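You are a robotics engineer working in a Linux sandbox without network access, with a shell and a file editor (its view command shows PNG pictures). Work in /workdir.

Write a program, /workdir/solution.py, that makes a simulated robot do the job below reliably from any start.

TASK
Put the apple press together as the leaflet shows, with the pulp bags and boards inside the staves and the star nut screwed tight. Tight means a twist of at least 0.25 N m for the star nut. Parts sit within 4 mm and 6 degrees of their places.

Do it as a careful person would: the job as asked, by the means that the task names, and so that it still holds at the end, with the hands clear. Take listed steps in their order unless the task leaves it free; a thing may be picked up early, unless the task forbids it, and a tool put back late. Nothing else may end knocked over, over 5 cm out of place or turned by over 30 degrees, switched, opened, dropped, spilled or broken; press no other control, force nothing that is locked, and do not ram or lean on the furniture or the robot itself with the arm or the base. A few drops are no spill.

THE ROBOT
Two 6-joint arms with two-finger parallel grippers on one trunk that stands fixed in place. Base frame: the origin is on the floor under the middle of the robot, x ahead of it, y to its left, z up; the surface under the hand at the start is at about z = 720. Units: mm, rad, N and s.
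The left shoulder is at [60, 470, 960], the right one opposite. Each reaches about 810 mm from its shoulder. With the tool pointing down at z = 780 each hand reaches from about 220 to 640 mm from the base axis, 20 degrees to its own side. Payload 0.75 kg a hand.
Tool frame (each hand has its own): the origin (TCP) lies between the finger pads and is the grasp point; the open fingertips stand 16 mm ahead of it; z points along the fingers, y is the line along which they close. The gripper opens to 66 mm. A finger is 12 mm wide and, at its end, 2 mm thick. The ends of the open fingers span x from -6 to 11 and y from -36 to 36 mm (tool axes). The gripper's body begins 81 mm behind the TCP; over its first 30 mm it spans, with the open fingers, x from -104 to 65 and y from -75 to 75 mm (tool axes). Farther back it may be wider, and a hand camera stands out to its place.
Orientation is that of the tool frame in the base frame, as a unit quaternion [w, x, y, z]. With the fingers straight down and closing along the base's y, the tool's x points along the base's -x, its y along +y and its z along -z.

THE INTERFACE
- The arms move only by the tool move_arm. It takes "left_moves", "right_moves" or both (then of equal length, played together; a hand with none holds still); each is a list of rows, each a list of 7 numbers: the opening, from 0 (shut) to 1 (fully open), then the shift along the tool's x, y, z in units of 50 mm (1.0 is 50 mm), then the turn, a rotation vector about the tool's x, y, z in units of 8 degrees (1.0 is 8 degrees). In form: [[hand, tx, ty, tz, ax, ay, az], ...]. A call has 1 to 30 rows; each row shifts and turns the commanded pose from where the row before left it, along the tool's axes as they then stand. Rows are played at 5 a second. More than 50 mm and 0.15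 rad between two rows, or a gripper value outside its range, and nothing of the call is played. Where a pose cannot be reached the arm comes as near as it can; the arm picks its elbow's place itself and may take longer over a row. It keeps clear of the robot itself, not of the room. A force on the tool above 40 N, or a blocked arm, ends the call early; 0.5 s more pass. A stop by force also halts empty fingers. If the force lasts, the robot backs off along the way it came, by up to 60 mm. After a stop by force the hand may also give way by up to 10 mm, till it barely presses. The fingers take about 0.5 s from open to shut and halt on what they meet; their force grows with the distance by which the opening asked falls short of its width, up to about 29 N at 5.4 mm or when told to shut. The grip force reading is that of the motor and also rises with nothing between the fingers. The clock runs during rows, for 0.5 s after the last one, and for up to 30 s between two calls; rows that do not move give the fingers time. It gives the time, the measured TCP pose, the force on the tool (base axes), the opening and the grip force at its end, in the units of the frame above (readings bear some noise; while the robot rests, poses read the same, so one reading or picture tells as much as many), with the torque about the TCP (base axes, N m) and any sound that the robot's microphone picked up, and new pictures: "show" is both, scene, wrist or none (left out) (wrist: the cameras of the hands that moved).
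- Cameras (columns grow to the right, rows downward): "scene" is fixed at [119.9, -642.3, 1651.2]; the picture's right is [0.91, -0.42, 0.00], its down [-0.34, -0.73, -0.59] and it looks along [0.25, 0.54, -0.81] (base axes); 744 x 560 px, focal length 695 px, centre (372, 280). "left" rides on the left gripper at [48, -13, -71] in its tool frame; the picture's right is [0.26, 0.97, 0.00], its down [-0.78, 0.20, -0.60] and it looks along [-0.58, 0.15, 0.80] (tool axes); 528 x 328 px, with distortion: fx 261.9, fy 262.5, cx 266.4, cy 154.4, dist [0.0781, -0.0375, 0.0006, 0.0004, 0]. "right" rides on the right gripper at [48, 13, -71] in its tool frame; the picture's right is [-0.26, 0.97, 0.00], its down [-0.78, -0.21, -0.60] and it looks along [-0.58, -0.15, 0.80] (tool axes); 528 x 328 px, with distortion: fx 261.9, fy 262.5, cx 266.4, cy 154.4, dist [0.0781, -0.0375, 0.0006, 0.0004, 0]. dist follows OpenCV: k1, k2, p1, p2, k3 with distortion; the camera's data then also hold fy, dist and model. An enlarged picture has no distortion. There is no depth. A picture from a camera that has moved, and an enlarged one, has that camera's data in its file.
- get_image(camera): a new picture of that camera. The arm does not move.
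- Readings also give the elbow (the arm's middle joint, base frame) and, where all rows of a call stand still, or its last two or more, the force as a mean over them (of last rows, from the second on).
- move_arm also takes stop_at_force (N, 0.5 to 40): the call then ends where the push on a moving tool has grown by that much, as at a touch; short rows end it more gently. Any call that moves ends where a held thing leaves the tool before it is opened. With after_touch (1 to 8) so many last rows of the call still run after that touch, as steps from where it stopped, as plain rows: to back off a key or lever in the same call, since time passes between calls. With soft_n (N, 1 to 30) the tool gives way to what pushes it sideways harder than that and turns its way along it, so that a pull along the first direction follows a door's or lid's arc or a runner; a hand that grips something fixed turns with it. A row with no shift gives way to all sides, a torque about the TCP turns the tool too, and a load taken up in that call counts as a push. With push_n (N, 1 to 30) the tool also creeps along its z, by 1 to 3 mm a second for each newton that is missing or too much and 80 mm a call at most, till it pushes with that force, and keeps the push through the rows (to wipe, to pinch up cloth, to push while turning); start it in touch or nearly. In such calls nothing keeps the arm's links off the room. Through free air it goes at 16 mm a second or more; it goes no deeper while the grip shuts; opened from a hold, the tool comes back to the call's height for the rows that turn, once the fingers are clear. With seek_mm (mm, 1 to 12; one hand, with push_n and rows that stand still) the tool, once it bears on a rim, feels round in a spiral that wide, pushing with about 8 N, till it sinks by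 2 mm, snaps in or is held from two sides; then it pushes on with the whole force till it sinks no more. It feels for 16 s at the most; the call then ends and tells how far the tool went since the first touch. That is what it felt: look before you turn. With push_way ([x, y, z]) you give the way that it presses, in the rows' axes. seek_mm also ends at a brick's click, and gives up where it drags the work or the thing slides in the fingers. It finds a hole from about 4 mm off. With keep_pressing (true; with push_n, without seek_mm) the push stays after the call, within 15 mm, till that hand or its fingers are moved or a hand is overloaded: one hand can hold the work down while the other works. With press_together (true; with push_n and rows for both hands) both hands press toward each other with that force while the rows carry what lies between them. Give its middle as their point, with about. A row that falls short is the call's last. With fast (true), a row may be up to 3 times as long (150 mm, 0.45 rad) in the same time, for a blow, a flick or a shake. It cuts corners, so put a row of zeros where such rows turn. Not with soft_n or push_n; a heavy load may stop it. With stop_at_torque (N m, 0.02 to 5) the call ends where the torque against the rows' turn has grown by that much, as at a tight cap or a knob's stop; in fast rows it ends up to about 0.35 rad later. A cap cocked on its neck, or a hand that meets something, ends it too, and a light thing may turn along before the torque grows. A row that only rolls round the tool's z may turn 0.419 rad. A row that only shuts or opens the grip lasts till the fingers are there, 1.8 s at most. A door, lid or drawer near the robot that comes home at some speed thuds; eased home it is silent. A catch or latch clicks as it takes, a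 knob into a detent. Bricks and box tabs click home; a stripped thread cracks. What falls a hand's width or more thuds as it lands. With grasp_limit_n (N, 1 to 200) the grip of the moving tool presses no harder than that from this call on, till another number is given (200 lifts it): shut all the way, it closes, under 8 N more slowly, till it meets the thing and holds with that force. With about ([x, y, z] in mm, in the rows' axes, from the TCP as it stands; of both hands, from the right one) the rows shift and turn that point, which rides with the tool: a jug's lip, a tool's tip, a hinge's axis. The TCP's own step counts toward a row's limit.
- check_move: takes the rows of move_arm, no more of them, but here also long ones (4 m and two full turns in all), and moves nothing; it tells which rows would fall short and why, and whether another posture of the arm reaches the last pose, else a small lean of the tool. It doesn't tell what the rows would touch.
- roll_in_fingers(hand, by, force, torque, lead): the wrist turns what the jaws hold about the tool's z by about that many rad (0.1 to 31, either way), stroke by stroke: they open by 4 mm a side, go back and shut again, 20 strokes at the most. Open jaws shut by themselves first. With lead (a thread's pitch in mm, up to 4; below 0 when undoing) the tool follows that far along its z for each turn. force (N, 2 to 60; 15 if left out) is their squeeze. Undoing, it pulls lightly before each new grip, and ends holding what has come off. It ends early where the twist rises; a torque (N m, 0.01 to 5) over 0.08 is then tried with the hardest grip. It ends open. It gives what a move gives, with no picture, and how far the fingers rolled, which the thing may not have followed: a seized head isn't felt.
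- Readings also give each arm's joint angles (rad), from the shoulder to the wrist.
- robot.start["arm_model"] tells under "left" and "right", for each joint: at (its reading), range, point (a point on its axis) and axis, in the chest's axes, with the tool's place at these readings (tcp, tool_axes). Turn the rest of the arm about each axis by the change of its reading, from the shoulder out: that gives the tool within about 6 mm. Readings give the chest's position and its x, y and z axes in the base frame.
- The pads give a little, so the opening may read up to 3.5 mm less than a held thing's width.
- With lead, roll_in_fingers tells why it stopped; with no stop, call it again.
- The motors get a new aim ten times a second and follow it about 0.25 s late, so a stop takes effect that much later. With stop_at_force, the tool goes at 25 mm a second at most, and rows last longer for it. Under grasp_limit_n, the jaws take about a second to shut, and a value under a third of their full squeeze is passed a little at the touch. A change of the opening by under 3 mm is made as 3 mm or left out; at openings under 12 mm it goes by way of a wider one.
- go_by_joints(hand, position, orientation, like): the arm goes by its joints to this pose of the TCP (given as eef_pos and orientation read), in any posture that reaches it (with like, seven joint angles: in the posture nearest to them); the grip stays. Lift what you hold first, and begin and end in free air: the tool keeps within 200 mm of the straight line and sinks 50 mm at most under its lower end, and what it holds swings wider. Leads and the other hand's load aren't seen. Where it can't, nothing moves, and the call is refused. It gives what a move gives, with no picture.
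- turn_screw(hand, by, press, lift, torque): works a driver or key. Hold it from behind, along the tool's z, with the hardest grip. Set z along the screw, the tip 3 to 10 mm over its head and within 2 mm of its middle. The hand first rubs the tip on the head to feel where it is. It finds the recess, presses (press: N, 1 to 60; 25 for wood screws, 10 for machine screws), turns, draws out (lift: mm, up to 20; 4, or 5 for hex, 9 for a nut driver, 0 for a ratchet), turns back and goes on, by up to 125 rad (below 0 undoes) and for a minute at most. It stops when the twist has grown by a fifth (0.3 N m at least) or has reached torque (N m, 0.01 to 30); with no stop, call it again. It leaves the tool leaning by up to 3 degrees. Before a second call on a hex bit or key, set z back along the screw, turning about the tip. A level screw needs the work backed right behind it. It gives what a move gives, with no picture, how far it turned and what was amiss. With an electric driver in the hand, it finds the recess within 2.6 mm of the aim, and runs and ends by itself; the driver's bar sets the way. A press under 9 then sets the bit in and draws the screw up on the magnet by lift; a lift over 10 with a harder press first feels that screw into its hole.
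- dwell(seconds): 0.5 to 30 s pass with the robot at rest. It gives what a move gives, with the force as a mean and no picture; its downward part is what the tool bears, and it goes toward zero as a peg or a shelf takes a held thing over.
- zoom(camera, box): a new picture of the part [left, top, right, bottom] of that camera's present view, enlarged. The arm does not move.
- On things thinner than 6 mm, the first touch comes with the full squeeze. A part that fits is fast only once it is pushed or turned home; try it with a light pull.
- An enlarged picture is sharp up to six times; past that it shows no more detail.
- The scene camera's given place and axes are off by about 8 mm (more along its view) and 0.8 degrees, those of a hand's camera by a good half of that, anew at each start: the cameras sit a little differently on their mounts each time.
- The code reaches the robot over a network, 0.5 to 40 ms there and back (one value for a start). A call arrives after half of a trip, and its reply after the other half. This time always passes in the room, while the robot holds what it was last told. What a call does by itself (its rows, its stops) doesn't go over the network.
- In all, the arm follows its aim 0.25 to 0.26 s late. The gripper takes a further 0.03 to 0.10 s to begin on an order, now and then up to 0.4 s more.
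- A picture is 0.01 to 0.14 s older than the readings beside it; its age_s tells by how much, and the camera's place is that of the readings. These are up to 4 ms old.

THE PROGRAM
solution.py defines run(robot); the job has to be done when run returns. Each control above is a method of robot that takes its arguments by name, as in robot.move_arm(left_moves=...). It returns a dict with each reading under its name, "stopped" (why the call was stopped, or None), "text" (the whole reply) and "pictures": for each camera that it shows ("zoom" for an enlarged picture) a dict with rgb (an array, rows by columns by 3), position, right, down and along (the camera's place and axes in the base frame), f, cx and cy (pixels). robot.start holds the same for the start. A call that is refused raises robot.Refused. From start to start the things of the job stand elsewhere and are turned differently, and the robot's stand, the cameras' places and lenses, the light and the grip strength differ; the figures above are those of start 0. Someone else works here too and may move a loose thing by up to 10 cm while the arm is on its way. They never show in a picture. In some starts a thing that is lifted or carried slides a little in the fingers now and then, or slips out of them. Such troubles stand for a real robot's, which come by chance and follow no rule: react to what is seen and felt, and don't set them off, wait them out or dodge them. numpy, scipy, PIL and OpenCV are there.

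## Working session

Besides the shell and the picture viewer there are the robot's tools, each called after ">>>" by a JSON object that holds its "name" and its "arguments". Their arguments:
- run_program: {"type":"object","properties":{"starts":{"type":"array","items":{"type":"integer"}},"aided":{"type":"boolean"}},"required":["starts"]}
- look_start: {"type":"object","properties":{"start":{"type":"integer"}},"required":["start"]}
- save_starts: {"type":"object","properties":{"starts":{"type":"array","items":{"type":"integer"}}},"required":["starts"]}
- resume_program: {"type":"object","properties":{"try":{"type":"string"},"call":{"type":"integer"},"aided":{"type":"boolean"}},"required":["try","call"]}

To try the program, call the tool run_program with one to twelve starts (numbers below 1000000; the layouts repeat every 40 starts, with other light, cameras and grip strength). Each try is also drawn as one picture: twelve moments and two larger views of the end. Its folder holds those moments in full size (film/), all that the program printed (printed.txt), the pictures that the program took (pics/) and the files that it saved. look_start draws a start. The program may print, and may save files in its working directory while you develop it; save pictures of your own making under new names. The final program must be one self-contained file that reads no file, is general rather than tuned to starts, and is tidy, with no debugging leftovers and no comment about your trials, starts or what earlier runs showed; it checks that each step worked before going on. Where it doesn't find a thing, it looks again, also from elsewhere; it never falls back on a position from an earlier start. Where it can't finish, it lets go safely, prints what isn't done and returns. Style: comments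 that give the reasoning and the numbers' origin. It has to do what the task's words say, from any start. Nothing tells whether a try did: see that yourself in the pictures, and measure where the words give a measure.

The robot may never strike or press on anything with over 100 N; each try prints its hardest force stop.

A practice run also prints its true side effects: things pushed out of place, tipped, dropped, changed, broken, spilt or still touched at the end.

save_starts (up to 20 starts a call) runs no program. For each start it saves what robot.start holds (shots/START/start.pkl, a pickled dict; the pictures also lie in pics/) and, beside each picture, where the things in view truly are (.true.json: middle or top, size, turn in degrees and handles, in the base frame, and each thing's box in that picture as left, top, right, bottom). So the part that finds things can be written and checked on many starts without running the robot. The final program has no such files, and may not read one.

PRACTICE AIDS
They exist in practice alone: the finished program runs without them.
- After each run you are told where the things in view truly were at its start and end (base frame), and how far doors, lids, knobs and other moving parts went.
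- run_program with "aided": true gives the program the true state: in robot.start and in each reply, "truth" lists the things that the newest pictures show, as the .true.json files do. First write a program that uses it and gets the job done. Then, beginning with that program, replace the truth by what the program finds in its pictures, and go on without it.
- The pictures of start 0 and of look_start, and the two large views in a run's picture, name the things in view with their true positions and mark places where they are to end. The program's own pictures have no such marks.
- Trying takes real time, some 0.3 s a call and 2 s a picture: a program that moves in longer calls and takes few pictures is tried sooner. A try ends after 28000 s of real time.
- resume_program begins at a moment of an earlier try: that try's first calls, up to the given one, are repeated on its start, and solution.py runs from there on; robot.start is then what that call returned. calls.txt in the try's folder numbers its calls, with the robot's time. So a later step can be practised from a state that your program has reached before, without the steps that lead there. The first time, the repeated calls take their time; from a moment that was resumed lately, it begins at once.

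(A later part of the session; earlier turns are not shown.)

```bash
cd /workdir; cat src/p70_grasps.py src/p74_plans.py
```

```text
# ------------------------------------------------------------------ grasps

PAD = np.array([3.0, 0.0, 10.0])    # the middle of the finger pads, in the tool's axes
BACK = 42.0                         # mm that the open hand comes in and draws off along its fingers


class Grasps:
    """The ways to pinch a kind of thing, and the turns after which the thing is the same as before.

    Each of `holds` is a line (point between the pads, closing direction, width, cost) and a tilt (degrees) by which
    the hand, coming from above and either way round, leans about that line.  The thing is the same after each turn
    by `period` degrees and, if it is `reversible`, upside down.
    """

    def __init__(self, kind, holds, period, reversible=False):
        self.period = rad(period)
        ends = [np.eye(4)] + [shift(z=2 * kind.mesh.middle[2]) @ turn(Y, math.pi)] * reversible
        self.symmetries = np.array([turn(Z, rad(a)) @ end for end in ends for a in range(0, 360, period)])
        body, rows = Placed([(s, np.eye(4)) for s in kind.solids]), []
        for (point, closing, width, cost), tilt in holds:
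            ahead = rot(closing * rad(tilt)) @ -Z
            for y in (closing, -closing):
                R = np.c_[np.cross(y, ahead), y, ahead]
                G = pose(point - R @ PAD, R)
                if Placed(hand_solids(G, width)[2:]).gap(body, 6) >= 6:
                    rows.append((G, width, cost))
        self.poses, self.widths, self.costs = (np.array(column) for column in zip(*rows))

    @cached_property
    def attitudes(self):
        """All the ways in which the thing can be turned, about 20 degrees apart."""
        k = np.arange(200)
        height = 1 - (k + 0.5) / 100
        spiral = np.c_[np.sqrt(1 - height[:, None] ** 2) * np.c_[np.cos(2.4 * k), np.sin(2.4 * k)], height]
        ups = []
        for up in np.r_[[Z, -Z, Y, -Y], spiral]:
            if all((self.symmetries[:, :3, :3] @ up @ other).max() < math.cos(rad(14)) for other in ups):
                ups.append(up)
        return [turn(Z, rad(degrees)) @ turn(Y, -math.acos(z)) @ turn(Z, -math.atan2(y, x))
                for x, y, z in ups for degrees in range(0, 360, 18)]

    def only(self, G, width):
        """The same thing with this one grasp."""
        single = copy.copy(self)
        single.poses, single.widths, single.costs = G[None], np.array([width]), np.zeros(1)
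        return single


def half_round_lines(r, flat, z, cost=0.0):
    """From flat to round face.  The spindle stands at the flat's middle, so the finger has to go in beside it."""
    lines = []
    for x in (0, 11, -11, 16, -16, 21, -21):
        top = math.sqrt(r * r - max(abs(x) - 3, 0) ** 2)
        lines.append(((x, (top + flat) / 2, z), Y, top - flat, cost + abs(x) / 20))
    return lines


def slanting_lines(r, flat, z):
    """Along a radius, askew to the flat face.  They hold less well, but the hand can lean in other directions."""
    lines = []
    for degrees in (12, -12, 22, -22, 32, -32):
        closing, near = rot(Z * rad(degrees)) @ Y, flat / math.cos(rad(degrees)) - 5 * abs(math.tan(rad(degrees)))
        lines.append((closing * (r + near) / 2 + Z * z, closing, r - near, 1.5 + abs(degrees) / 8))
    return lines


TILTS = range(-80, 81, 8)
STAVE_TOP = STAVE_LENGTH - 8
# The lines off a stave's axis keep the fingertips off the table where it lies.  Those at its middle get it
# out of a corner.
STAVE_ENDS = [((0, 0, STAVE_TOP), X, 10, 0), ((0, 0, STAVE_TOP), Y, 22, 0.8),
              ((4, 0, STAVE_TOP), Y, 22, 1.6), ((-4, 0, STAVE_TOP), Y, 22, 1.6)]
STAVE_MIDDLES = [line for side in (1, -1) for line in (((0, 7 * side, 72), X, 10, 3), ((4 * side, 0, 72), Y, 22, 3))]
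GRASPS = {
    STAVE: Grasps(STAVE, [*product(STAVE_ENDS, TILTS), *product(STAVE_MIDDLES, (-90, -70, -50, 50, 70, 90))],
                  180, True),
    BAG: Grasps(BAG, product(half_round_lines(50, 9, 76) + slanting_lines(50, 9, 76), TILTS), 360, True),
    BOARD: Grasps(BOARD, product(half_round_lines(52, 8, 10.5) + half_round_lines(52, 8, 12.5, 0.7)
                                 + slanting_lines(52, 8, 10.5), TILTS), 360, True),
    BLOCK: Grasps(BLOCK, product([((0, 0, 21), X, 56, 0)], TILTS), 15, True),
    WASHER: Grasps(WASHER, product([((0, 0, 8.5), X, 42, 0)], TILTS), 15, True),
    # The last line is for a nut that lies on its star.
    NUT: Grasps(NUT, [*product([((0, 0, 22), Y, 49, 0), ((0, 0, 22), X, 56, 0.6)], range(-176, 181, 8)),
                      *product([((0, 0, 17), Y, 49, 1)], range(104, 257, 8))], 60),
    HOOP: Grasps(HOOP, product([((66, 0, 35), X, 7, 0)], TILTS), 180)}


def strain(q, tools):
    """What speaks against postures: a leaning hand, and joints near their ends or the arm near its full stretch."""
    tilt = np.arccos(np.clip(-tools[..., 2, 2], -1, 1))
    room = np.minimum(q - Q_LOW, Q_HIGH - q)
    cost = 0.5 * tilt ** 2 + (np.maximum(0, 1 - room / [0.2, 0.2, 0.4, 0.4, 0.3, 0.3]) ** 2).sum(-1)
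    return np.where(reachable(q, 0.03) & (tilt < rad(88)), cost, np.inf)


class Berth:
    """A pose at which a thing is taken or left, and what each grasp of each arm would cost there.

    `way` are the shifts (base axes) that lead the held thing from there into free air; a berth in mid-air has none.
    `room` is how far each open finger stands off the thing, `toll` is what speaks against the berth itself, and
    the hand has to be able to turn the thing there by the angle `stroke`, clockwise.
    """

    def __init__(self, cell, thing, T, way, room, toll=0.0, seat=None, stroke=0.0):
        self.cell, self.thing, self.T, self.room, self.toll, self.seat = cell, thing, T, room, toll, seat
        self.way, self.grasps, self.known, self.stroke = [pose(w) for w in way], GRASPS[thing.kind], {}, stroke
        self.landmark, self.shunned = cell.pan.T, None

    def survey(self, arm, grasps):
        """Postures and their strain for every symmetry and grasp, heedless of obstacles, and each grasp's least."""
        if (arm, grasps) not in self.known:
            tools = (self.T @ grasps.symmetries)[:, None] @ grasps.poses
            turned = [self.T @ turn(Z, -a) @ inv(self.T) @ tools for a in np.arange(self.stroke, 0.01, -rad(20))]
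            tools = np.array([w @ tools for w in self.way[::-1]] + [tools @ shift(z=-BACK), tools] + turned[::-1]
                             + [t @ shift(z=-BACK) for t in turned[:1]])
            q = arm.joints_for(tools)
            steady = np.abs(np.diff(q, axis=0)).max((0, 3)) < 1.0
            cost = strain(q, tools)
            cost = np.where(steady, (cost[len(self.way) + 1] + cost.max(0)) / 2, np.inf)
            self.known[arm, grasps] = q, cost, cost.min(0)
        return self.known[arm, grasps]

    @cached_property
    def obstacles(self):
        return self.cell.obstacles(None, but=[self.thing])

    def least(self, arm, grasps):
        """For each grasp, what it costs at the very least, as far as that has been worked out."""
        return self.survey(arm, grasps)[2]

    def cost(self, arm, grasps, k):
        """What grasp k costs with the obstacles in mind, and the symmetry to use."""
        if (arm, grasps, k) not in self.known:
            q, strains, least = self.survey(arm, grasps)
            width, best = grasps.widths[k], (np.inf, 0)
            for s in np.argsort(strains[:, k]):
                if strains[s, k] >= best[0]:
                    break
                fingers, rest = 6.0, 8.0        # clearances that are enough; much less is only a last resort
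                for n, posture in list(enumerate(q[:, s, k]))[::-1]:
                    solids = arm.solids(posture, min(width + 2 * self.room * (n >= len(self.way)), FULL_OPENING))
                    fingers = Placed(solids[:2]).gap(self.obstacles, fingers)
                    rest = Placed(solids[2:]).gap(self.obstacles, rest) if fingers > 0 else 0
                    if rest < 5 or (self.shunned and Placed(solids).gap(self.shunned, 40) < 40):
                        break
                else:
                    cramped = 1.5 * (1 - fingers / 6) ** 2 + 3 * max(0, 1 - fingers) + (8 - rest)
                    best = min(best, (strains[s, k] + cramped, s))
            self.known[arm, grasps, k], least[k] = best, best[0]
        return self.known[arm, grasps, k]


class Offer(Berth):
    """A thing at T as one arm, in the posture q, holds it out to the other."""

    def __init__(self, cell, thing, T, giver, q):
        super().__init__(cell, thing, T, [], 8.5)
        self.giver, self.shunned = giver, Placed(giver.solids(q, FULL_OPENING))

    def least(self, arm, grasps):
        return super().least(arm, grasps) + (np.inf if arm is self.giver else 0)


class Held:
    """Stands in for a berth where the thing is in a hand already, or where any grasp will do."""

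    def __init__(self, thing, grasps):
        self.thing, self.grasps, self.T, self.toll = thing, grasps, thing.T, 0.0

    def least(self, arm, grasps):
        return np.full(len(grasps.poses), 0 if self.thing.holder in (arm, None) else np.inf)

    def cost(self, arm, grasps, k):
        return 0.0, 0


class Transfer:
    """The cheapest way, if it costs less than `bound`, for an arm to bring a thing from a source to a target."""

    def __init__(self, arms, pairs, bound=np.inf):
        self.cost = np.inf
        options = []
        for source, target in pairs:
            for arm in arms:
                tolls = source.grasps.costs + source.toll + target.toll
                least = tolls + source.least(arm, source.grasps) + target.least(arm, source.grasps)
                options += [(least[k], tolls[k], k, arm, source, target) for k in np.flatnonzero(least < bound)]
        for least, toll, k, arm, source, target in sorted(options, key=lambda o: o[0]):
            if least >= self.cost:
                break
            grasps = source.grasps
            there, end = target.cost(arm, grasps, k)
            here, start = source.cost(arm, grasps, k) if there < np.inf else (0, 0)
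            if here + there + toll < min(self.cost, bound):
                self.cost, self.width = here + there + toll, grasps.widths[k]
                self.arm, self.source, self.target = arm, source, target
                self.symmetry, self.grasp = grasps.symmetries[start], grasps.poses[k]
                self.goal = target.T @ grasps.symmetries[end]

    def chosen(self):
        """Turn the thing's axes so that `grasp` is the tool's pose in them, and `goal` theirs at the end."""
        self.source.thing.relabel(self.symmetry)
        return self

    def __bool__(self):
        return bool(self.cost < np.inf)


# ------------------------------------------------------------------- plans

class Seat:
    """A part's place in the press, given in the pan's axes.

    The part begins to enter it `mouth` mm higher up and has to be `within` so many mm of its line by then.
    Each of `ways` is (cost, points in the seat's axes from just over the mouth out into free air), and each
    of `strokes` is (cost, angle by which the part is turned there before it is let go).
    """

    def __init__(self, kind, local, mouth, within, room, ways, strokes=((0, 0),)):
        self.kind, self.local, self.mouth, self.within, self.room = kind, local, mouth, within, room
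        self.ways, self.strokes = ways, strokes


def on_spindle(kind, z):
    mouth = SPINDLE_TOP - z
    return Seat(kind, shift(z=z), mouth, 0.9, 5, [(0, [(0, 0, mouth + 4.5), (0, 0, mouth + 32)]),
                                                  (0.4, [(0, 0, mouth + 4.5), (0, 0, mouth + 16)])])


def beside_spindle(z):
    """Ways for a half-round part: in from outside or, where the arm is too short for that, along its flat face."""
    return [(toll, [(0, 0, z), (0, 1, z + 18), (x, y, z + 21)]) for x, y, toll in ((0, 25, 0), (25, 7, 1), (-25, 7, 1))]


# A stave that came straight down could catch on the board, 4 mm beside it.  So it comes in low: from outside
# or, where the arm is too short for that, from the side on which there is no stave yet.
STAVE_WAYS = [(toll + extra, [(0, 0, 23), (2, 0, high - 2), (x, y, high)])
              for high, extra in ((55, 0), (36, 0.3)) for x, y, toll in ((22, 0, 0), (9, 22, 0.2), (9, -22, 0.2))]
BAG_SEATS = [Seat(BAG, turn(Z, a) @ shift(z=FLOOR), 18.5, 1.3, 3, beside_spindle(24)) for a in (0, math.pi)]
BOARD_SEATS = [Seat(BOARD, turn(Z, a) @ shift(z=115), 0, 1.3, 3, beside_spindle(6)) for a in (0, math.pi)]
STAVE_SEATS = [Seat(STAVE, turn(Z, rad(30 * k)) @ shift(POCKET_RADIUS, 0, FLOOR), 18.5, 0.9, 3, STAVE_WAYS)
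               for k in range(12)]
HOOP_SEAT = Seat(HOOP, shift(z=132), 18, 0.9, 4, [(0, [(0, 0, 22), (0, 0, 68)])])
BLOCK_SEAT, WASHER_SEAT = on_spindle(BLOCK, 131), on_spindle(WASHER, 159.5)
# The nut is first set on the spindle's top.  It is turned by whole sixths, so that the grip is the same each time.
STROKES = [(0, rad(120)), (0.8, rad(60))]
NUT_SEAT = Seat(NUT, shift(z=SPINDLE_TOP - 1), 0, 0.9, 8.5, [(0, [(0, 0, 5.5), (0, 0, 30)])], STROKES)
# The leaflet's steps 2 to 9.  Within a step the order is free.
STEPS = [BAG_SEATS, BOARD_SEATS, STAVE_SEATS[:6], STAVE_SEATS[6:], [HOOP_SEAT], [BLOCK_SEAT], [WASHER_SEAT], [NUT_SEAT]]
LIFT = [(0, 0, 20), (0, 0, 45)]     # the way up from where a thing is taken
DETOUR = 2.0        # what it costs to put a thing down on the way and take it anew


def toppled(thing):
    return thing.kind is BAG and 45 < lean(thing.T) < 135 and not thing.holder


class Planner(Survey):
    """Choosing the order of the parts, and for each the arm, the grasp and any stop on the way."""

    def __init__(self, robot):
        super().__init__(robot)
        self.later = {}         # the seats for the present kind of part that are still to come, and their berths

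    def loose(self, kind):
        return [t for t in self.all_of(kind) if t.seat is None]

    def stand_in(self, kind, T):
        part = copy.copy(self.probe)
        part.kind, part.local = kind, T
        return part

    def open_seats(self, seats):
        return [seat for seat in seats if all(thing.seat is not seat for thing in self.things)]

    def source(self, thing):
        """The fingers open well clear of a thing, unless it is in the pan or something else is too close for that."""
        if thing.holder:
            return Held(thing, GRASPS[thing.kind].only(inv(thing.local), thing.holder.width + 1))
        for room in (8.5, 5, 3)[2 * int(np.linalg.norm((thing.middle - self.pan.T[:3, 3])[:2]) < 80):]:
            berth = Berth(self, thing, thing.T, LIFT, room)
            if self.taking(berth) < 2 * DETOUR:
                break
        return berth

    def taking(self, source):
        return Transfer(self.arms, [(source, Held(source.thing, source.grasps))]).cost

    def ration(self, sources):
        """Put a toll on those of some like parts that later seats will need.

        Many a seat is within reach of one arm only, and so is many a part.
        """
        costs = np.array([[min(Transfer(self.arms, [(source, b) for b in berths], 3 * DETOUR).cost, 3 * DETOUR)
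                           for berths in self.later.values()] for source in sources])
        without = [np.delete(costs, k, 0) for k in range(len(sources))]
        tolls = [rest[linear_sum_assignment(rest)].sum() for rest in without]
        for source, toll in zip(sources, tolls):
            source.toll = toll - min(tolls)

    def berths(self, seat, thing):
        T = self.pan.T @ seat.local
        berths = [Berth(self, thing, T, np.array(way) @ T[:3, :3].T, seat.room, toll + extra, seat, stroke)
                  for toll, way in seat.ways for extra, stroke in seat.strokes]
        return [b for b in berths if Placed(thing.solids(b.way[-1] @ T)).gap(b.obstacles, 8) >= 8]

    def order(self, kind):
        """The open seats for a kind, with their berths, in an order in which no part is in the way of a later one.

        It is found backwards: with all of them filled, the part that is easiest to take out goes in last.
        """
        steps = [self.open_seats(step) for step in STEPS if step[0].kind is kind]
        things, order = list(self.things), {}
        parts = {seat: self.stand_in(kind, self.pan.T @ seat.local) for step in steps for seat in step}

        def cost(seat):
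            return Transfer(self.arms, [(Held(parts[seat], GRASPS[kind]), berth) for berth in berths[seat]]).cost

        for step in steps[::-1]:
            for _ in step:
                self.things = things + list(parts.values())
                berths = {seat: self.berths(seat, parts[seat]) for seat in step if seat in parts}
                last = min(berths, key=cost)
                order = {last: berths[last], **order}
                del parts[last]
        self.things = things
        return order

    def neighbours(self, thing):
        """All that stands out from the table and the work boards, but for this thing."""
        return Placed([s for t in self.things if t is not thing and not t.holder
                       for s in t.solids()[t.kind in (MAT, TRAY):]] + [(STAND, np.eye(4))])

    def stations(self, thing, rests, count):
        """Up to so many berths, drawn at random round the pan, at which a thing can be left in one of these poses."""
        others = self.neighbours(thing)
        for _ in range(30 * count):
            rest = rests[self.random.integers(len(rests))]
            x, y = self.random.normal((self.pan.T[0, 3] - 60, self.pan.T[1, 3] / 2), (100, 190))
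            place = shift(x, y) @ turn(Z, self.random.uniform(-math.pi, math.pi))
            level = self.level_under(thing.kind, place, rest)
            gap = Placed(thing.solids(shift(z=level) @ place @ rest)).gap(others, 45) if level else 0
            # A toppled bag needs room round it to be stood up.
            roomy = all(math.dist(bag.middle[:2], (x, y)) > 200 for bag in filter(toppled, self.things))
            if gap > 12 and count and roomy:
                count -= 1
                yield Berth(self, thing, shift(z=level) @ place @ rest, [(0, 0, 6), (0, 0, 36)], 6, (45 - gap) / 60)

    def meetings(self, thing):
        """Berths in mid-air, drawn at random, at which one hand could hold a stave or the hoop out to the other.

        A lying stave can only be taken nearly square to its length, which does not suit every pocket.
        A narrow table has no room for the hoop where both arms reach it.
        """
        others, mesh = self.neighbours(thing), thing.kind.mesh
        angles = ((90, 90, 0), (25, 20, 40)) if thing.kind is STAVE else (0, (90, 0, 0))
        for _ in range(900):
            x, y, z = self.random.uniform((260, -150, 50), (520, 150, 260))
            slant, slope, roll = np.radians(self.random.normal(*angles))
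            T = shift(x, y, TABLE + z) @ turn(Z, slant) @ turn(Y, slope) @ turn(Z, roll) @ shift(*-mesh.middle)
            if Placed(thing.solids(T)).gap(others, 30) >= 30:
                # Were it to fall, it had better fall only a little way, and onto the bare table.
                below = Placed(thing.solids(shift(z=25 - z) @ T)).gap(others, 30)
                edge = max(self.off_table(apply(T, mesh.corners)).max() + 30, 0)
                yield Berth(self, thing, T, [], 8.5, z / 200 + (30 - max(below, 0) + edge) / 25)

    def park(self, source, rests):
        """A transfer to any station, in the first of these poses for which there is one."""
        for rest in rests:
            transfer = Transfer(self.arms, [(source, station) for station in self.stations(source.thing, [rest], 80)])
            if transfer:
                return transfer.chosen()
        raise Stuck(f"no way was found to move a {source.thing.kind.name}")

    def plan(self, seat, things, detour=DETOUR, whim=0.0):
        """The first transfer on the cheapest way of one of these things to a seat, directly or by a station.

        Random tolls of up to `whim` keep a choice that has failed from being made over and over.
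        """
        part = things[0] if len(things) == 1 else self.stand_in(seat.kind, np.eye(4))     # all others stay obstacles
        sources, targets = [self.source(thing) for thing in things], self.berths(seat, part)
        if len(sources) > 1:
            self.ration(sources)
        elif part.holder and part.kind in (STAVE, HOOP):
            sources.append(Offer(self, part, part.T, part.holder, part.holder.q))
        for source in sources:
            source.toll += self.random.uniform(0, whim, len(source.grasps.costs))
        for target in targets:
            target.toll += self.random.uniform(0, whim)
        best = Transfer(self.arms, [(s, t) for s in sources for t in targets])
        if best.cost < detour + 0.5:
            return best.chosen()
        total, rests, easiest = best.cost, [rest for rest, _ in seat.kind.rests], min(sources, key=self.taking)
        least = self.taking(easiest) + detour
        # A stave is laid on its face or its edge, whichever suits the next grasp; all else stays upright.
        stations = self.stations(part, rests if seat.kind is STAVE else rests[:1], 900)
        meetings = self.meetings(part) if seat.kind in (STAVE, HOOP) else []
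        for stops in (meetings, stations) if seat.kind is STAVE else (stations, meetings):
            for n, stop in enumerate(stops):
                if total <= least or (n >= 200 and total < np.inf):
                    break
                first = Transfer(self.arms, [(s, stop) for s in sources], total - detour)
                if first:
                    if not stop.way:
                        stop = Offer(self, part, stop.T, first.arm, first.arm.joints_for(first.goal @ first.grasp))
                    second = Transfer(self.arms, [(stop, t) for t in targets], total - detour - first.cost)
                    if second:
                        best, total = first, first.cost + second.cost + detour
        # If one stop will not do, the thing is moved anyhow, and upright if it can be: from there it may.
        return best.chosen() if best else self.park(easiest, rests)
```

```bash
cd /workdir; cat src/p15_bodies.py src/p60_cell.py; sed -n 165,182p src/p72_survey.py
```

```text
# ------------------------------------------------------------------ bodies

def loft(rings, closed=False):
    """Four-cornered faces between successive rings of points (each counterclockwise, bottom up)."""
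    a = np.array(rings, float)
    if not closed:
        first, last = (np.broadcast_to(r.mean(0), r.shape)[None] for r in (a[0], a[-1]))
        a = np.concatenate([first, a, last])
    else:
        a = np.concatenate([a, a[:1]])
    b = np.roll(a, -1, 1)
    return np.stack([a[:-1], b[:-1], b[1:], a[1:]], 2).reshape(-1, 4, 3)


def ring(outline, z):
    outline = np.asarray(outline, float)
    return np.c_[outline, np.full(len(outline), z)]


def circle(r, n=32):
    a = np.arange(n) * 2 * math.pi / n
    return r * np.c_[np.cos(a), np.sin(a)]


def oblong(x0, x1, y0, y1):
    return np.array([[x1, y0], [x1, y1], [x0, y1], [x0, y0]], float)


def rectangle(dx, dy):
    return oblong(-dx / 2, dx / 2, -dy / 2, dy / 2)


def lathe(profile, n=32, closed=False):
    return loft([ring(circle(r, n), z) for r, z in profile], closed)


def prism(outline, z0, z1):
    return loft([ring(outline, z0), ring(outline, z1)])


def box(x0, x1, y0, y1, z0, z1):
    return prism(oblong(x0, x1, y0, y1), z0, z1)


def face_normals(quads):
    """Unit normals of the faces that have an area, and which those are."""
    normals = np.cross(quads[:, 2] - quads[:, 0], quads[:, 3] - quads[:, 1])
    size = np.linalg.norm(normals, axis=1)
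    return normals[size > 1e-6] / size[size > 1e-6, None], size > 1e-6


class Mesh:
    """What a camera sees of a rigid thing: its faces, and points along its edges with the two faces at each.

    Its sharp edges are in truth rounded off with the radius `rounding`.  Those inside its outline are often
    faint, so they count only for the share `relief`.
    """

    def __init__(self, *solids, spacing=3.0, rounding=0.0, relief=0.6):
        quads, self.relief = np.concatenate(solids), relief
        self.normals, real = face_normals(quads)
        self.quads = quads[real]
        owner = np.concatenate([np.full(len(s), k) for k, s in enumerate(solids)])[real]
        self.corners = np.unique(self.quads.reshape(-1, 3), axis=0)
        self.middle = (self.corners.min(0) + self.corners.max(0)) / 2
        self.radius = np.linalg.norm(self.corners - self.middle, axis=1).max()
        waiting, samples = {}, []
        for face, quad in enumerate(np.round(self.quads, 4) + 0.0):
            for a, b in zip(quad, np.roll(quad, -1, 0)):
                other = waiting.pop((owner[face], b.tobytes(), a.tobytes()), None)
                length = np.linalg.norm(b - a)
                if other is None:
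                    waiting[owner[face], a.tobytes(), b.tobytes()] = face
                elif length > 0.3 and self.normals[face] @ self.normals[other] < 0.9999:
                    n = max(1, round(length / spacing))
                    samples += [[*(a + (b - a) * (k + 0.5) / n), *((b - a) / length), length / n,
                                 *self.normals[face], *self.normals[other]] for k in range(n)]
        s = np.array(samples)
        self.points, self.tangents, self.lengths = s[:, :3], s[:, 3:6], s[:, 6]
        self.side_a, self.side_b = s[:, 7:10], s[:, 10:]
        # Faces that meet at under 32 degrees stand for a smooth surface: they show only as an outline.
        self.sharp = (self.side_a * self.side_b).sum(1) < 0.85
        both = self.side_a + self.side_b
        self.outward = both / (np.linalg.norm(both, axis=1, keepdims=True) + 1e-9)
        self.rounding = rounding * self.sharp[:, None]
        self.cores = self.points - self.rounding * both / np.maximum((both ** 2).sum(1, keepdims=True) / 2, 0.5)

    def edges_from(self, eye):
        """Indices of the edge points that face an eye, and whether each lies on the outline."""
        a, b = (((eye - self.points) * side).sum(1) > 0 for side in (self.side_a, self.side_b))
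        shown = np.flatnonzero((a != b) | (self.sharp & a))
        return shown, (a != b)[shown]

    def rounded(self, index, outer, eye):
        """Where those edge points seem to be: an outline runs where the view grazes the rounding."""
        grazing = np.cross(self.tangents[index], self.points[index] - eye)
        grazing *= (np.sign((grazing * self.outward[index]).sum(1)) / (np.linalg.norm(grazing, axis=1) + 1e-9))[:, None]
        return self.cores[index] + self.rounding[index] * np.where(outer[:, None], grazing, self.outward[index])


def hidden(points, bodies):
    """Which points (seen from the origin) lie behind a face of one of the (body, pose) pairs."""
    out = np.zeros(len(points), bool)
    rays = points.astype(np.float32)
    lengths = np.linalg.norm(points, axis=1)
    for body, T in bodies:
        middle = apply(T, body.middle)
        along = np.clip(points @ middle / lengths, 0, lengths)
        near = np.flatnonzero((middle @ middle - 2 * along * (points @ middle) / lengths + along ** 2
                               < body.radius ** 2) & ~out)
        if len(near):
            quads, normals = apply(T, body.quads), body.normals @ T[:3, :3].T
            level = (normals * quads[:, 0]).sum(1)
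            quads, normals, level = (a[level < 0] for a in (quads, normals, level))
            sides = np.cross(np.roll(quads, -1, 1), quads).astype(np.float32)
            hit = normals.astype(np.float32) @ rays[near].T < (level - 0.15)[:, None]
            for k in range(4):
                hit &= sides[:, k] @ rays[near].T >= 0
            out[near] = hit.any(0)
    return out


def directions(vectors, most):
    """Up to `most` distinct directions among the vectors, the longest first."""
    kept = []
    for v in sorted(vectors, key=lambda v: -v @ v):
        if v @ v > 1e-6 and len(kept) < most and all(abs(unit(v) @ k) < 0.999 for k in kept):
            kept.append(unit(v))
    return np.array(kept)


class Solid(Mesh):
    """A convex piece of a thing or of the robot, for working out clearances."""

    def __init__(self, quads):
        super().__init__(quads, spacing=1000.0)
        self.axes = directions(self.normals, 30)
        self.edges = directions(self.tangents * self.lengths[:, None], 7)


class Placed:
    """Solids at their poses, with upright boxes round them to pass over the distant ones quickly."""

    def __init__(self, pairs):
        self.pairs = pairs
        self.corners = [apply(T, s.corners) for s, T in pairs]
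        self.low = np.array([c.min(0) for c in self.corners]).reshape(-1, 3)
        self.high = np.array([c.max(0) for c in self.corners]).reshape(-1, 3)

    def gap(self, other, enough):
        """The least distance to another set (below 0: overlap), or `enough` if it is more than that."""
        boxes = np.maximum(self.low[:, None] - other.high, other.low - self.high[:, None]).max(2)
        for i, j in zip(*np.nonzero(boxes < enough)):
            (a, A), (b, B) = self.pairs[i], other.pairs[j]
            # Two convex solids are parted along a face's normal or across two edges, if at all.
            u, v = a.edges @ A[:3, :3].T, b.edges @ B[:3, :3].T
            across = (u[:, None, [1, 2, 0]] * v[:, [2, 0, 1]] - u[:, None, [2, 0, 1]] * v[:, [1, 2, 0]]).reshape(-1, 3)
            across /= np.sqrt((across ** 2).sum(1, keepdims=True)) + 1e-9
            axes = np.concatenate([a.axes @ A[:3, :3].T, b.axes @ B[:3, :3].T, across]).T
            p, q = self.corners[i] @ axes, other.corners[j] @ axes
            parted = np.maximum(p.min(0) - q.max(0), q.min(0) - p.max(0))[(axes ** 2).sum(0) > 0.9].max()
            enough = min(enough, max(parted, boxes[i, j]))
        return enough


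# ------------------------------------------------------------ the work cell

class Stuck(Exception):
    """A step could not be done; the text says which."""


TABLE_TOP = Solid(box(-400, 1400, -1200, 1200, TABLE - 100, TABLE))
STAND = Solid(box(-400, 163, -620, 620, 0, 835))            # what the arms are bolted to
# Till the things are found, all the room that they and the leaflet could fill is kept out of.
UNEXPLORED = [Solid(box(200, 1400, -800, 800, TABLE, TABLE + SPINDLE_TOP + 15)),
              Solid(box(580, 1400, -500, 500, TABLE, TABLE + 330))]
# Loose things may be moved unseen, and there is clutter.  None of it is higher than this.
HEADROOM = TABLE + 110
HOME = np.array([0.0, -0.65, 2.1, 0.0, 1.45, 0.0])           # drawn in over the stand, out of the other arm's way


def reachable(q, margin=0.0):
    return ((q > Q_LOW + margin) & (q < Q_HIGH - margin)).all(-1)


def effort(q0, q1):
    """About the seconds that a move between two postures takes."""
    return (np.abs(q1 - q0) * [2.5, 2.5, 2.0, 1.3, 1.3, 1.3]).max(-1)


class Cell:
    """The robot and what it believes to be around it: looking, and moving without touching anything."""

    def __init__(self, robot):
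        self.robot, self.belief, self.arms = robot, Belief(), []
        self.arms += [Arm(robot, self.belief, name, self.arms) for name in ("left", "right")]
        self.scene = Camera(self.belief, "scene", robot.start["pictures"]["scene"])
        self.cameras = [self.scene] + [arm.camera for arm in self.arms]
        self.things, self.unexplored = [], UNEXPLORED
        self.random = np.random.default_rng(0)

    def other(self, arm):
        return self.arms[arm is self.arms[0]]

    def add(self, kind, T, doubt):
        self.things.append(Thing(self.belief, kind, T, doubt))
        return self.things[-1]

    def all_of(self, kind):
        return [t for t in self.things if t.kind is kind]

    # Moving.

    def obstacles(self, arm, but=()):
        """All that this arm and its load must not touch; with no arm, all that is not the robot's or in its hands."""
        pairs = [(s, np.eye(4)) for s in [TABLE_TOP, STAND] + self.unexplored]
        pairs += [s for thing in self.things if thing not in but and thing.holder is None for s in thing.solids()]
        return Placed(pairs + (self.other(arm).with_load(self.other(arm).q) if arm else []))

    def route(self, arm, q0, q1, margin=18.0):
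        """Postures that lead from q0 to q1 by straight, free legs: the quickest of some detours, or None."""
        obstacles = self.obstacles(arm)
        ends = [Placed(arm.with_load(q)) for q in (q0, q1)]
        gaps = [end.gap(obstacles, margin) for end in ends]

        def free(a, b):
            n = int(effort(a, b) / 0.07) + 1
            for k in sorted(range(1, n + 1), key=lambda k: -(k & -k)):       # coarse to fine
                q = a + (b - a) * k / n
                solids = Placed(arm.with_load(q))
                # Where an end lies low, or closer to something than the margin, the way may too, near that end.
                height = min(end.low[:, 2].min() - 8 + 0.7 * np.linalg.norm((solids.low - end.low)[0, :2])
                             for end in ends)
                need = min([margin] + [g - 1.5 + 25 * effort(q, end) for g, end in zip(gaps, (q0, q1))])
                if solids.low[:, 2].min() < min(height, HEADROOM) or solids.gap(obstacles, margin) < need:
                    return False
            return True

        def exits(q):
            """The hand raised, or drawn back along its fingers."""
            T = arm.tool_at(q)
            out = arm.joints_for(np.array([S for h in (50, 110) for S in (shift(z=h) @ T, T @ shift(z=-h))]))
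            return [e for e in out if reachable(e) and effort(e, q) < 1.5] + [q + h * lift for h in (0.1, 0.25, 0.5)]

        def toll(way):
            """A load is carried low, so that it would not fall far."""
            height = arm.tool_at(np.array(way))[:, 2, 3].max() if arm.load else 0
            return sum(effort(a, b) + 0.5 for a, b in zip(way, way[1:])) + height / 60

        lift = np.array([0, -1, 0, 0, 0, 0])
        pairs = [(a, b) for a in exits(q0) for b in exits(q1)]
        ways = [[]] + [[(q0 + q1) / 2 + h * lift] for h in (0.1, 0.2, 0.35, 0.5)] + [[a, b] for a, b in pairs]
        for k in range(300):
            a, b = pairs[k % len(pairs)]
            size = self.random.uniform(0.3, 1.3) * np.array([0.3, 0.25, 0.3, 0.4, 0.4, 0.4])
            via = a + (b - a) * self.random.uniform() + size * (self.random.normal(size=6) + 0.8 * lift)
            ways.append([[via], [via, b], [a, via], [a, via, b]][k % 4])
        ways = [[q0] + way + [q1] for way in ways if all(reachable(q) for q in way)]
        for way in sorted(ways, key=toll):
            if all(free(a, b) for a, b in zip(way, way[1:])):
                return way
        return None

    def go(self, arm, q):
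        """Go to a posture; the other arm draws back first if it is in the way."""
        way, other = self.route(arm, arm.q, q), self.other(arm)
        if way is None and other.load is None and effort(other.q, HOME) > 0.2:
            other.follow(other.through(self.route(other, other.q, HOME) or []))
            way = self.route(arm, arm.q, q)
        way = way or self.route(arm, arm.q, q, 8.0)
        if way is None:
            raise Stuck(f"the {arm.name} arm finds no free way")
        arm.follow(arm.through(way))

    # Looking.

    def robot_solids(self):
        solids = self.arms[0].solids() + self.arms[1].solids() + [(STAND, np.eye(4))]
        return solids + [(LIMBS[0], a.frames_at(a.q)[0]) for a in self.arms]

    def bodies(self, but=()):
        return [(t.kind.mesh, t.T) for t in self.things if t not in but and t.kind is not MAT]

    def picture(self, camera, points=None, border=12.0):
        """A new picture, enlarged (six times at most) to these points and `border` mm round them."""
        low, high = np.zeros(2), camera.size.astype(float)
        if points is not None:
            seen = apply(inv(camera.T), points)
            seen = seen[seen[:, 2] > 20]
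            if len(seen):
                uv = seen[:, :2] / seen[:, 2:] * camera.f + camera.centre
                pad = border * camera.f / np.median(seen[:, 2])
                low, high = np.clip(uv.min(0) - pad, 0, high), np.clip(uv.max(0) + pad, 0, high)
        size = camera.size * np.clip(((high - low) / camera.size).max(), 1 / 6, 1)
        corner = np.clip((low + high - size) / 2, 0, camera.size - size)
        reply = self.robot.zoom(camera=camera.name, box=np.round(np.r_[corner, corner + size]).astype(int).tolist())
        return Picture(camera, reply["pictures"]["zoom"], self.robot_solids())

    def look_from(self, arm, q):
        """Go to a viewpoint, and get the fingers out of the picture."""
        self.go(arm, q)
        if arm.width < 50 and not arm.load:
            arm.set_opening(FULL_OPENING)

    def fit(self, thing, pictures):
        return Fit(thing, pictures, self.bodies(but=[thing]))

    def in_sight(self, T, camera, points, bodies):
        """The share of the points that this camera would see from pose T."""
        view = inv(T)
        seen = apply(view, points)
        uv = seen[:, :2] / np.maximum(seen[:, 2:], 1) * camera.f + camera.centre
        inside = (seen[:, 2] > 40) & ((uv > 12) & (uv < camera.size - 12)).all(1)
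        return np.mean(inside & ~hidden(seen, [(body, view @ at) for body, at in bodies]))

    def viewpoint(self, arm, points, distance, elevation=(35, 88), cost=None, share=0.8, but=(), avoid=None,
                  screens=None):
        """A free posture whose camera sees the points from within these distances (mm) and elevations (deg)."""
        n, camera = 1500, arm.camera
        azimuth, up = self.random.uniform(-math.pi, math.pi, n), np.radians(self.random.uniform(*elevation, n))
        along = -np.c_[np.cos(up) * np.cos(azimuth), np.cos(up) * np.sin(azimuth), np.sin(up)]
        right = np.cross(along, self.random.normal(size=(n, 3)))
        right /= np.linalg.norm(right, axis=1, keepdims=True)
        T = np.tile(np.eye(4), (n, 1, 1))
        T[:, :3, :3] = np.stack([right, np.cross(along, right), along], 2)
        T[:, :3, 3] = np.mean(points, 0) - along * self.random.uniform(*distance, (n, 1))
        # The fingers stand in the picture's lower part, so the points are put above its middle.
        T = T @ turn(X, rad(-6 if arm.width > 50 else -21))
        q = arm.joints_for(T @ inv(camera.mount))
        T, q = T[reachable(q, 0.1)], q[reachable(q, 0.1)]
        costs = effort(arm.q, q) + (cost(T, q) if cost else 0)
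        obstacles = self.obstacles(arm)
        bodies = self.bodies(but) + (screens or self.other(arm).solids()) + [(STAND, np.eye(4))]
        for k in np.argsort(costs)[:150]:
            solids = Placed(arm.with_load(q[k]))
            if (solids.low[:, 2].min() > HEADROOM and solids.gap(obstacles, 25) >= 25
                    and (avoid is None or solids.gap(avoid, 45) >= 45)
                    and self.in_sight(T[k], camera, points, bodies + solids.pairs[:2]) >= share):
                return q[k]
        return None
                self.sight_pan(pictures[-1])
                eyes.append(pictures[-1].freeze().T[:3, 3])
                seen = unhidden(pictures[-1], places, self.bodies()) & (np.linalg.norm(places - eyes[-1], axis=1) < 540)
                lacking = np.maximum(lacking - seen, 0)
        return pictures

    def candidates(self, kind, pictures, region, count, level=(TABLE + BOARD_TOP) / 2, rest=0):
        """Places in frozen pictures where a thing may be in one of its rests, as (likeness, pose), the surest first."""
        weighed = []
        doubt = spread((6, 6, 0.5), (0.1, 0.1, 2)) if kind is RACK else spread(4, 4)
        for T in search_level(kind, pictures, region, level, count, rest, self.bodies()):
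            middle = apply(T, kind.mesh.middle)
            near = [p for p in pictures if unhidden(p, middle[None], self.bodies())[0]]
            near = sorted(near, key=lambda p: np.linalg.norm(p.T[:3, 3] - middle) / p.f)[:4]
            # The table's edge, with the floor behind it, looks much like a strip of oak.
            outside = -np.inf if kind is RACK else self.off_table(middle)
            if near and outside < 2 * TILE:
                value, T = self.weigh(kind, T, doubt, near)
```

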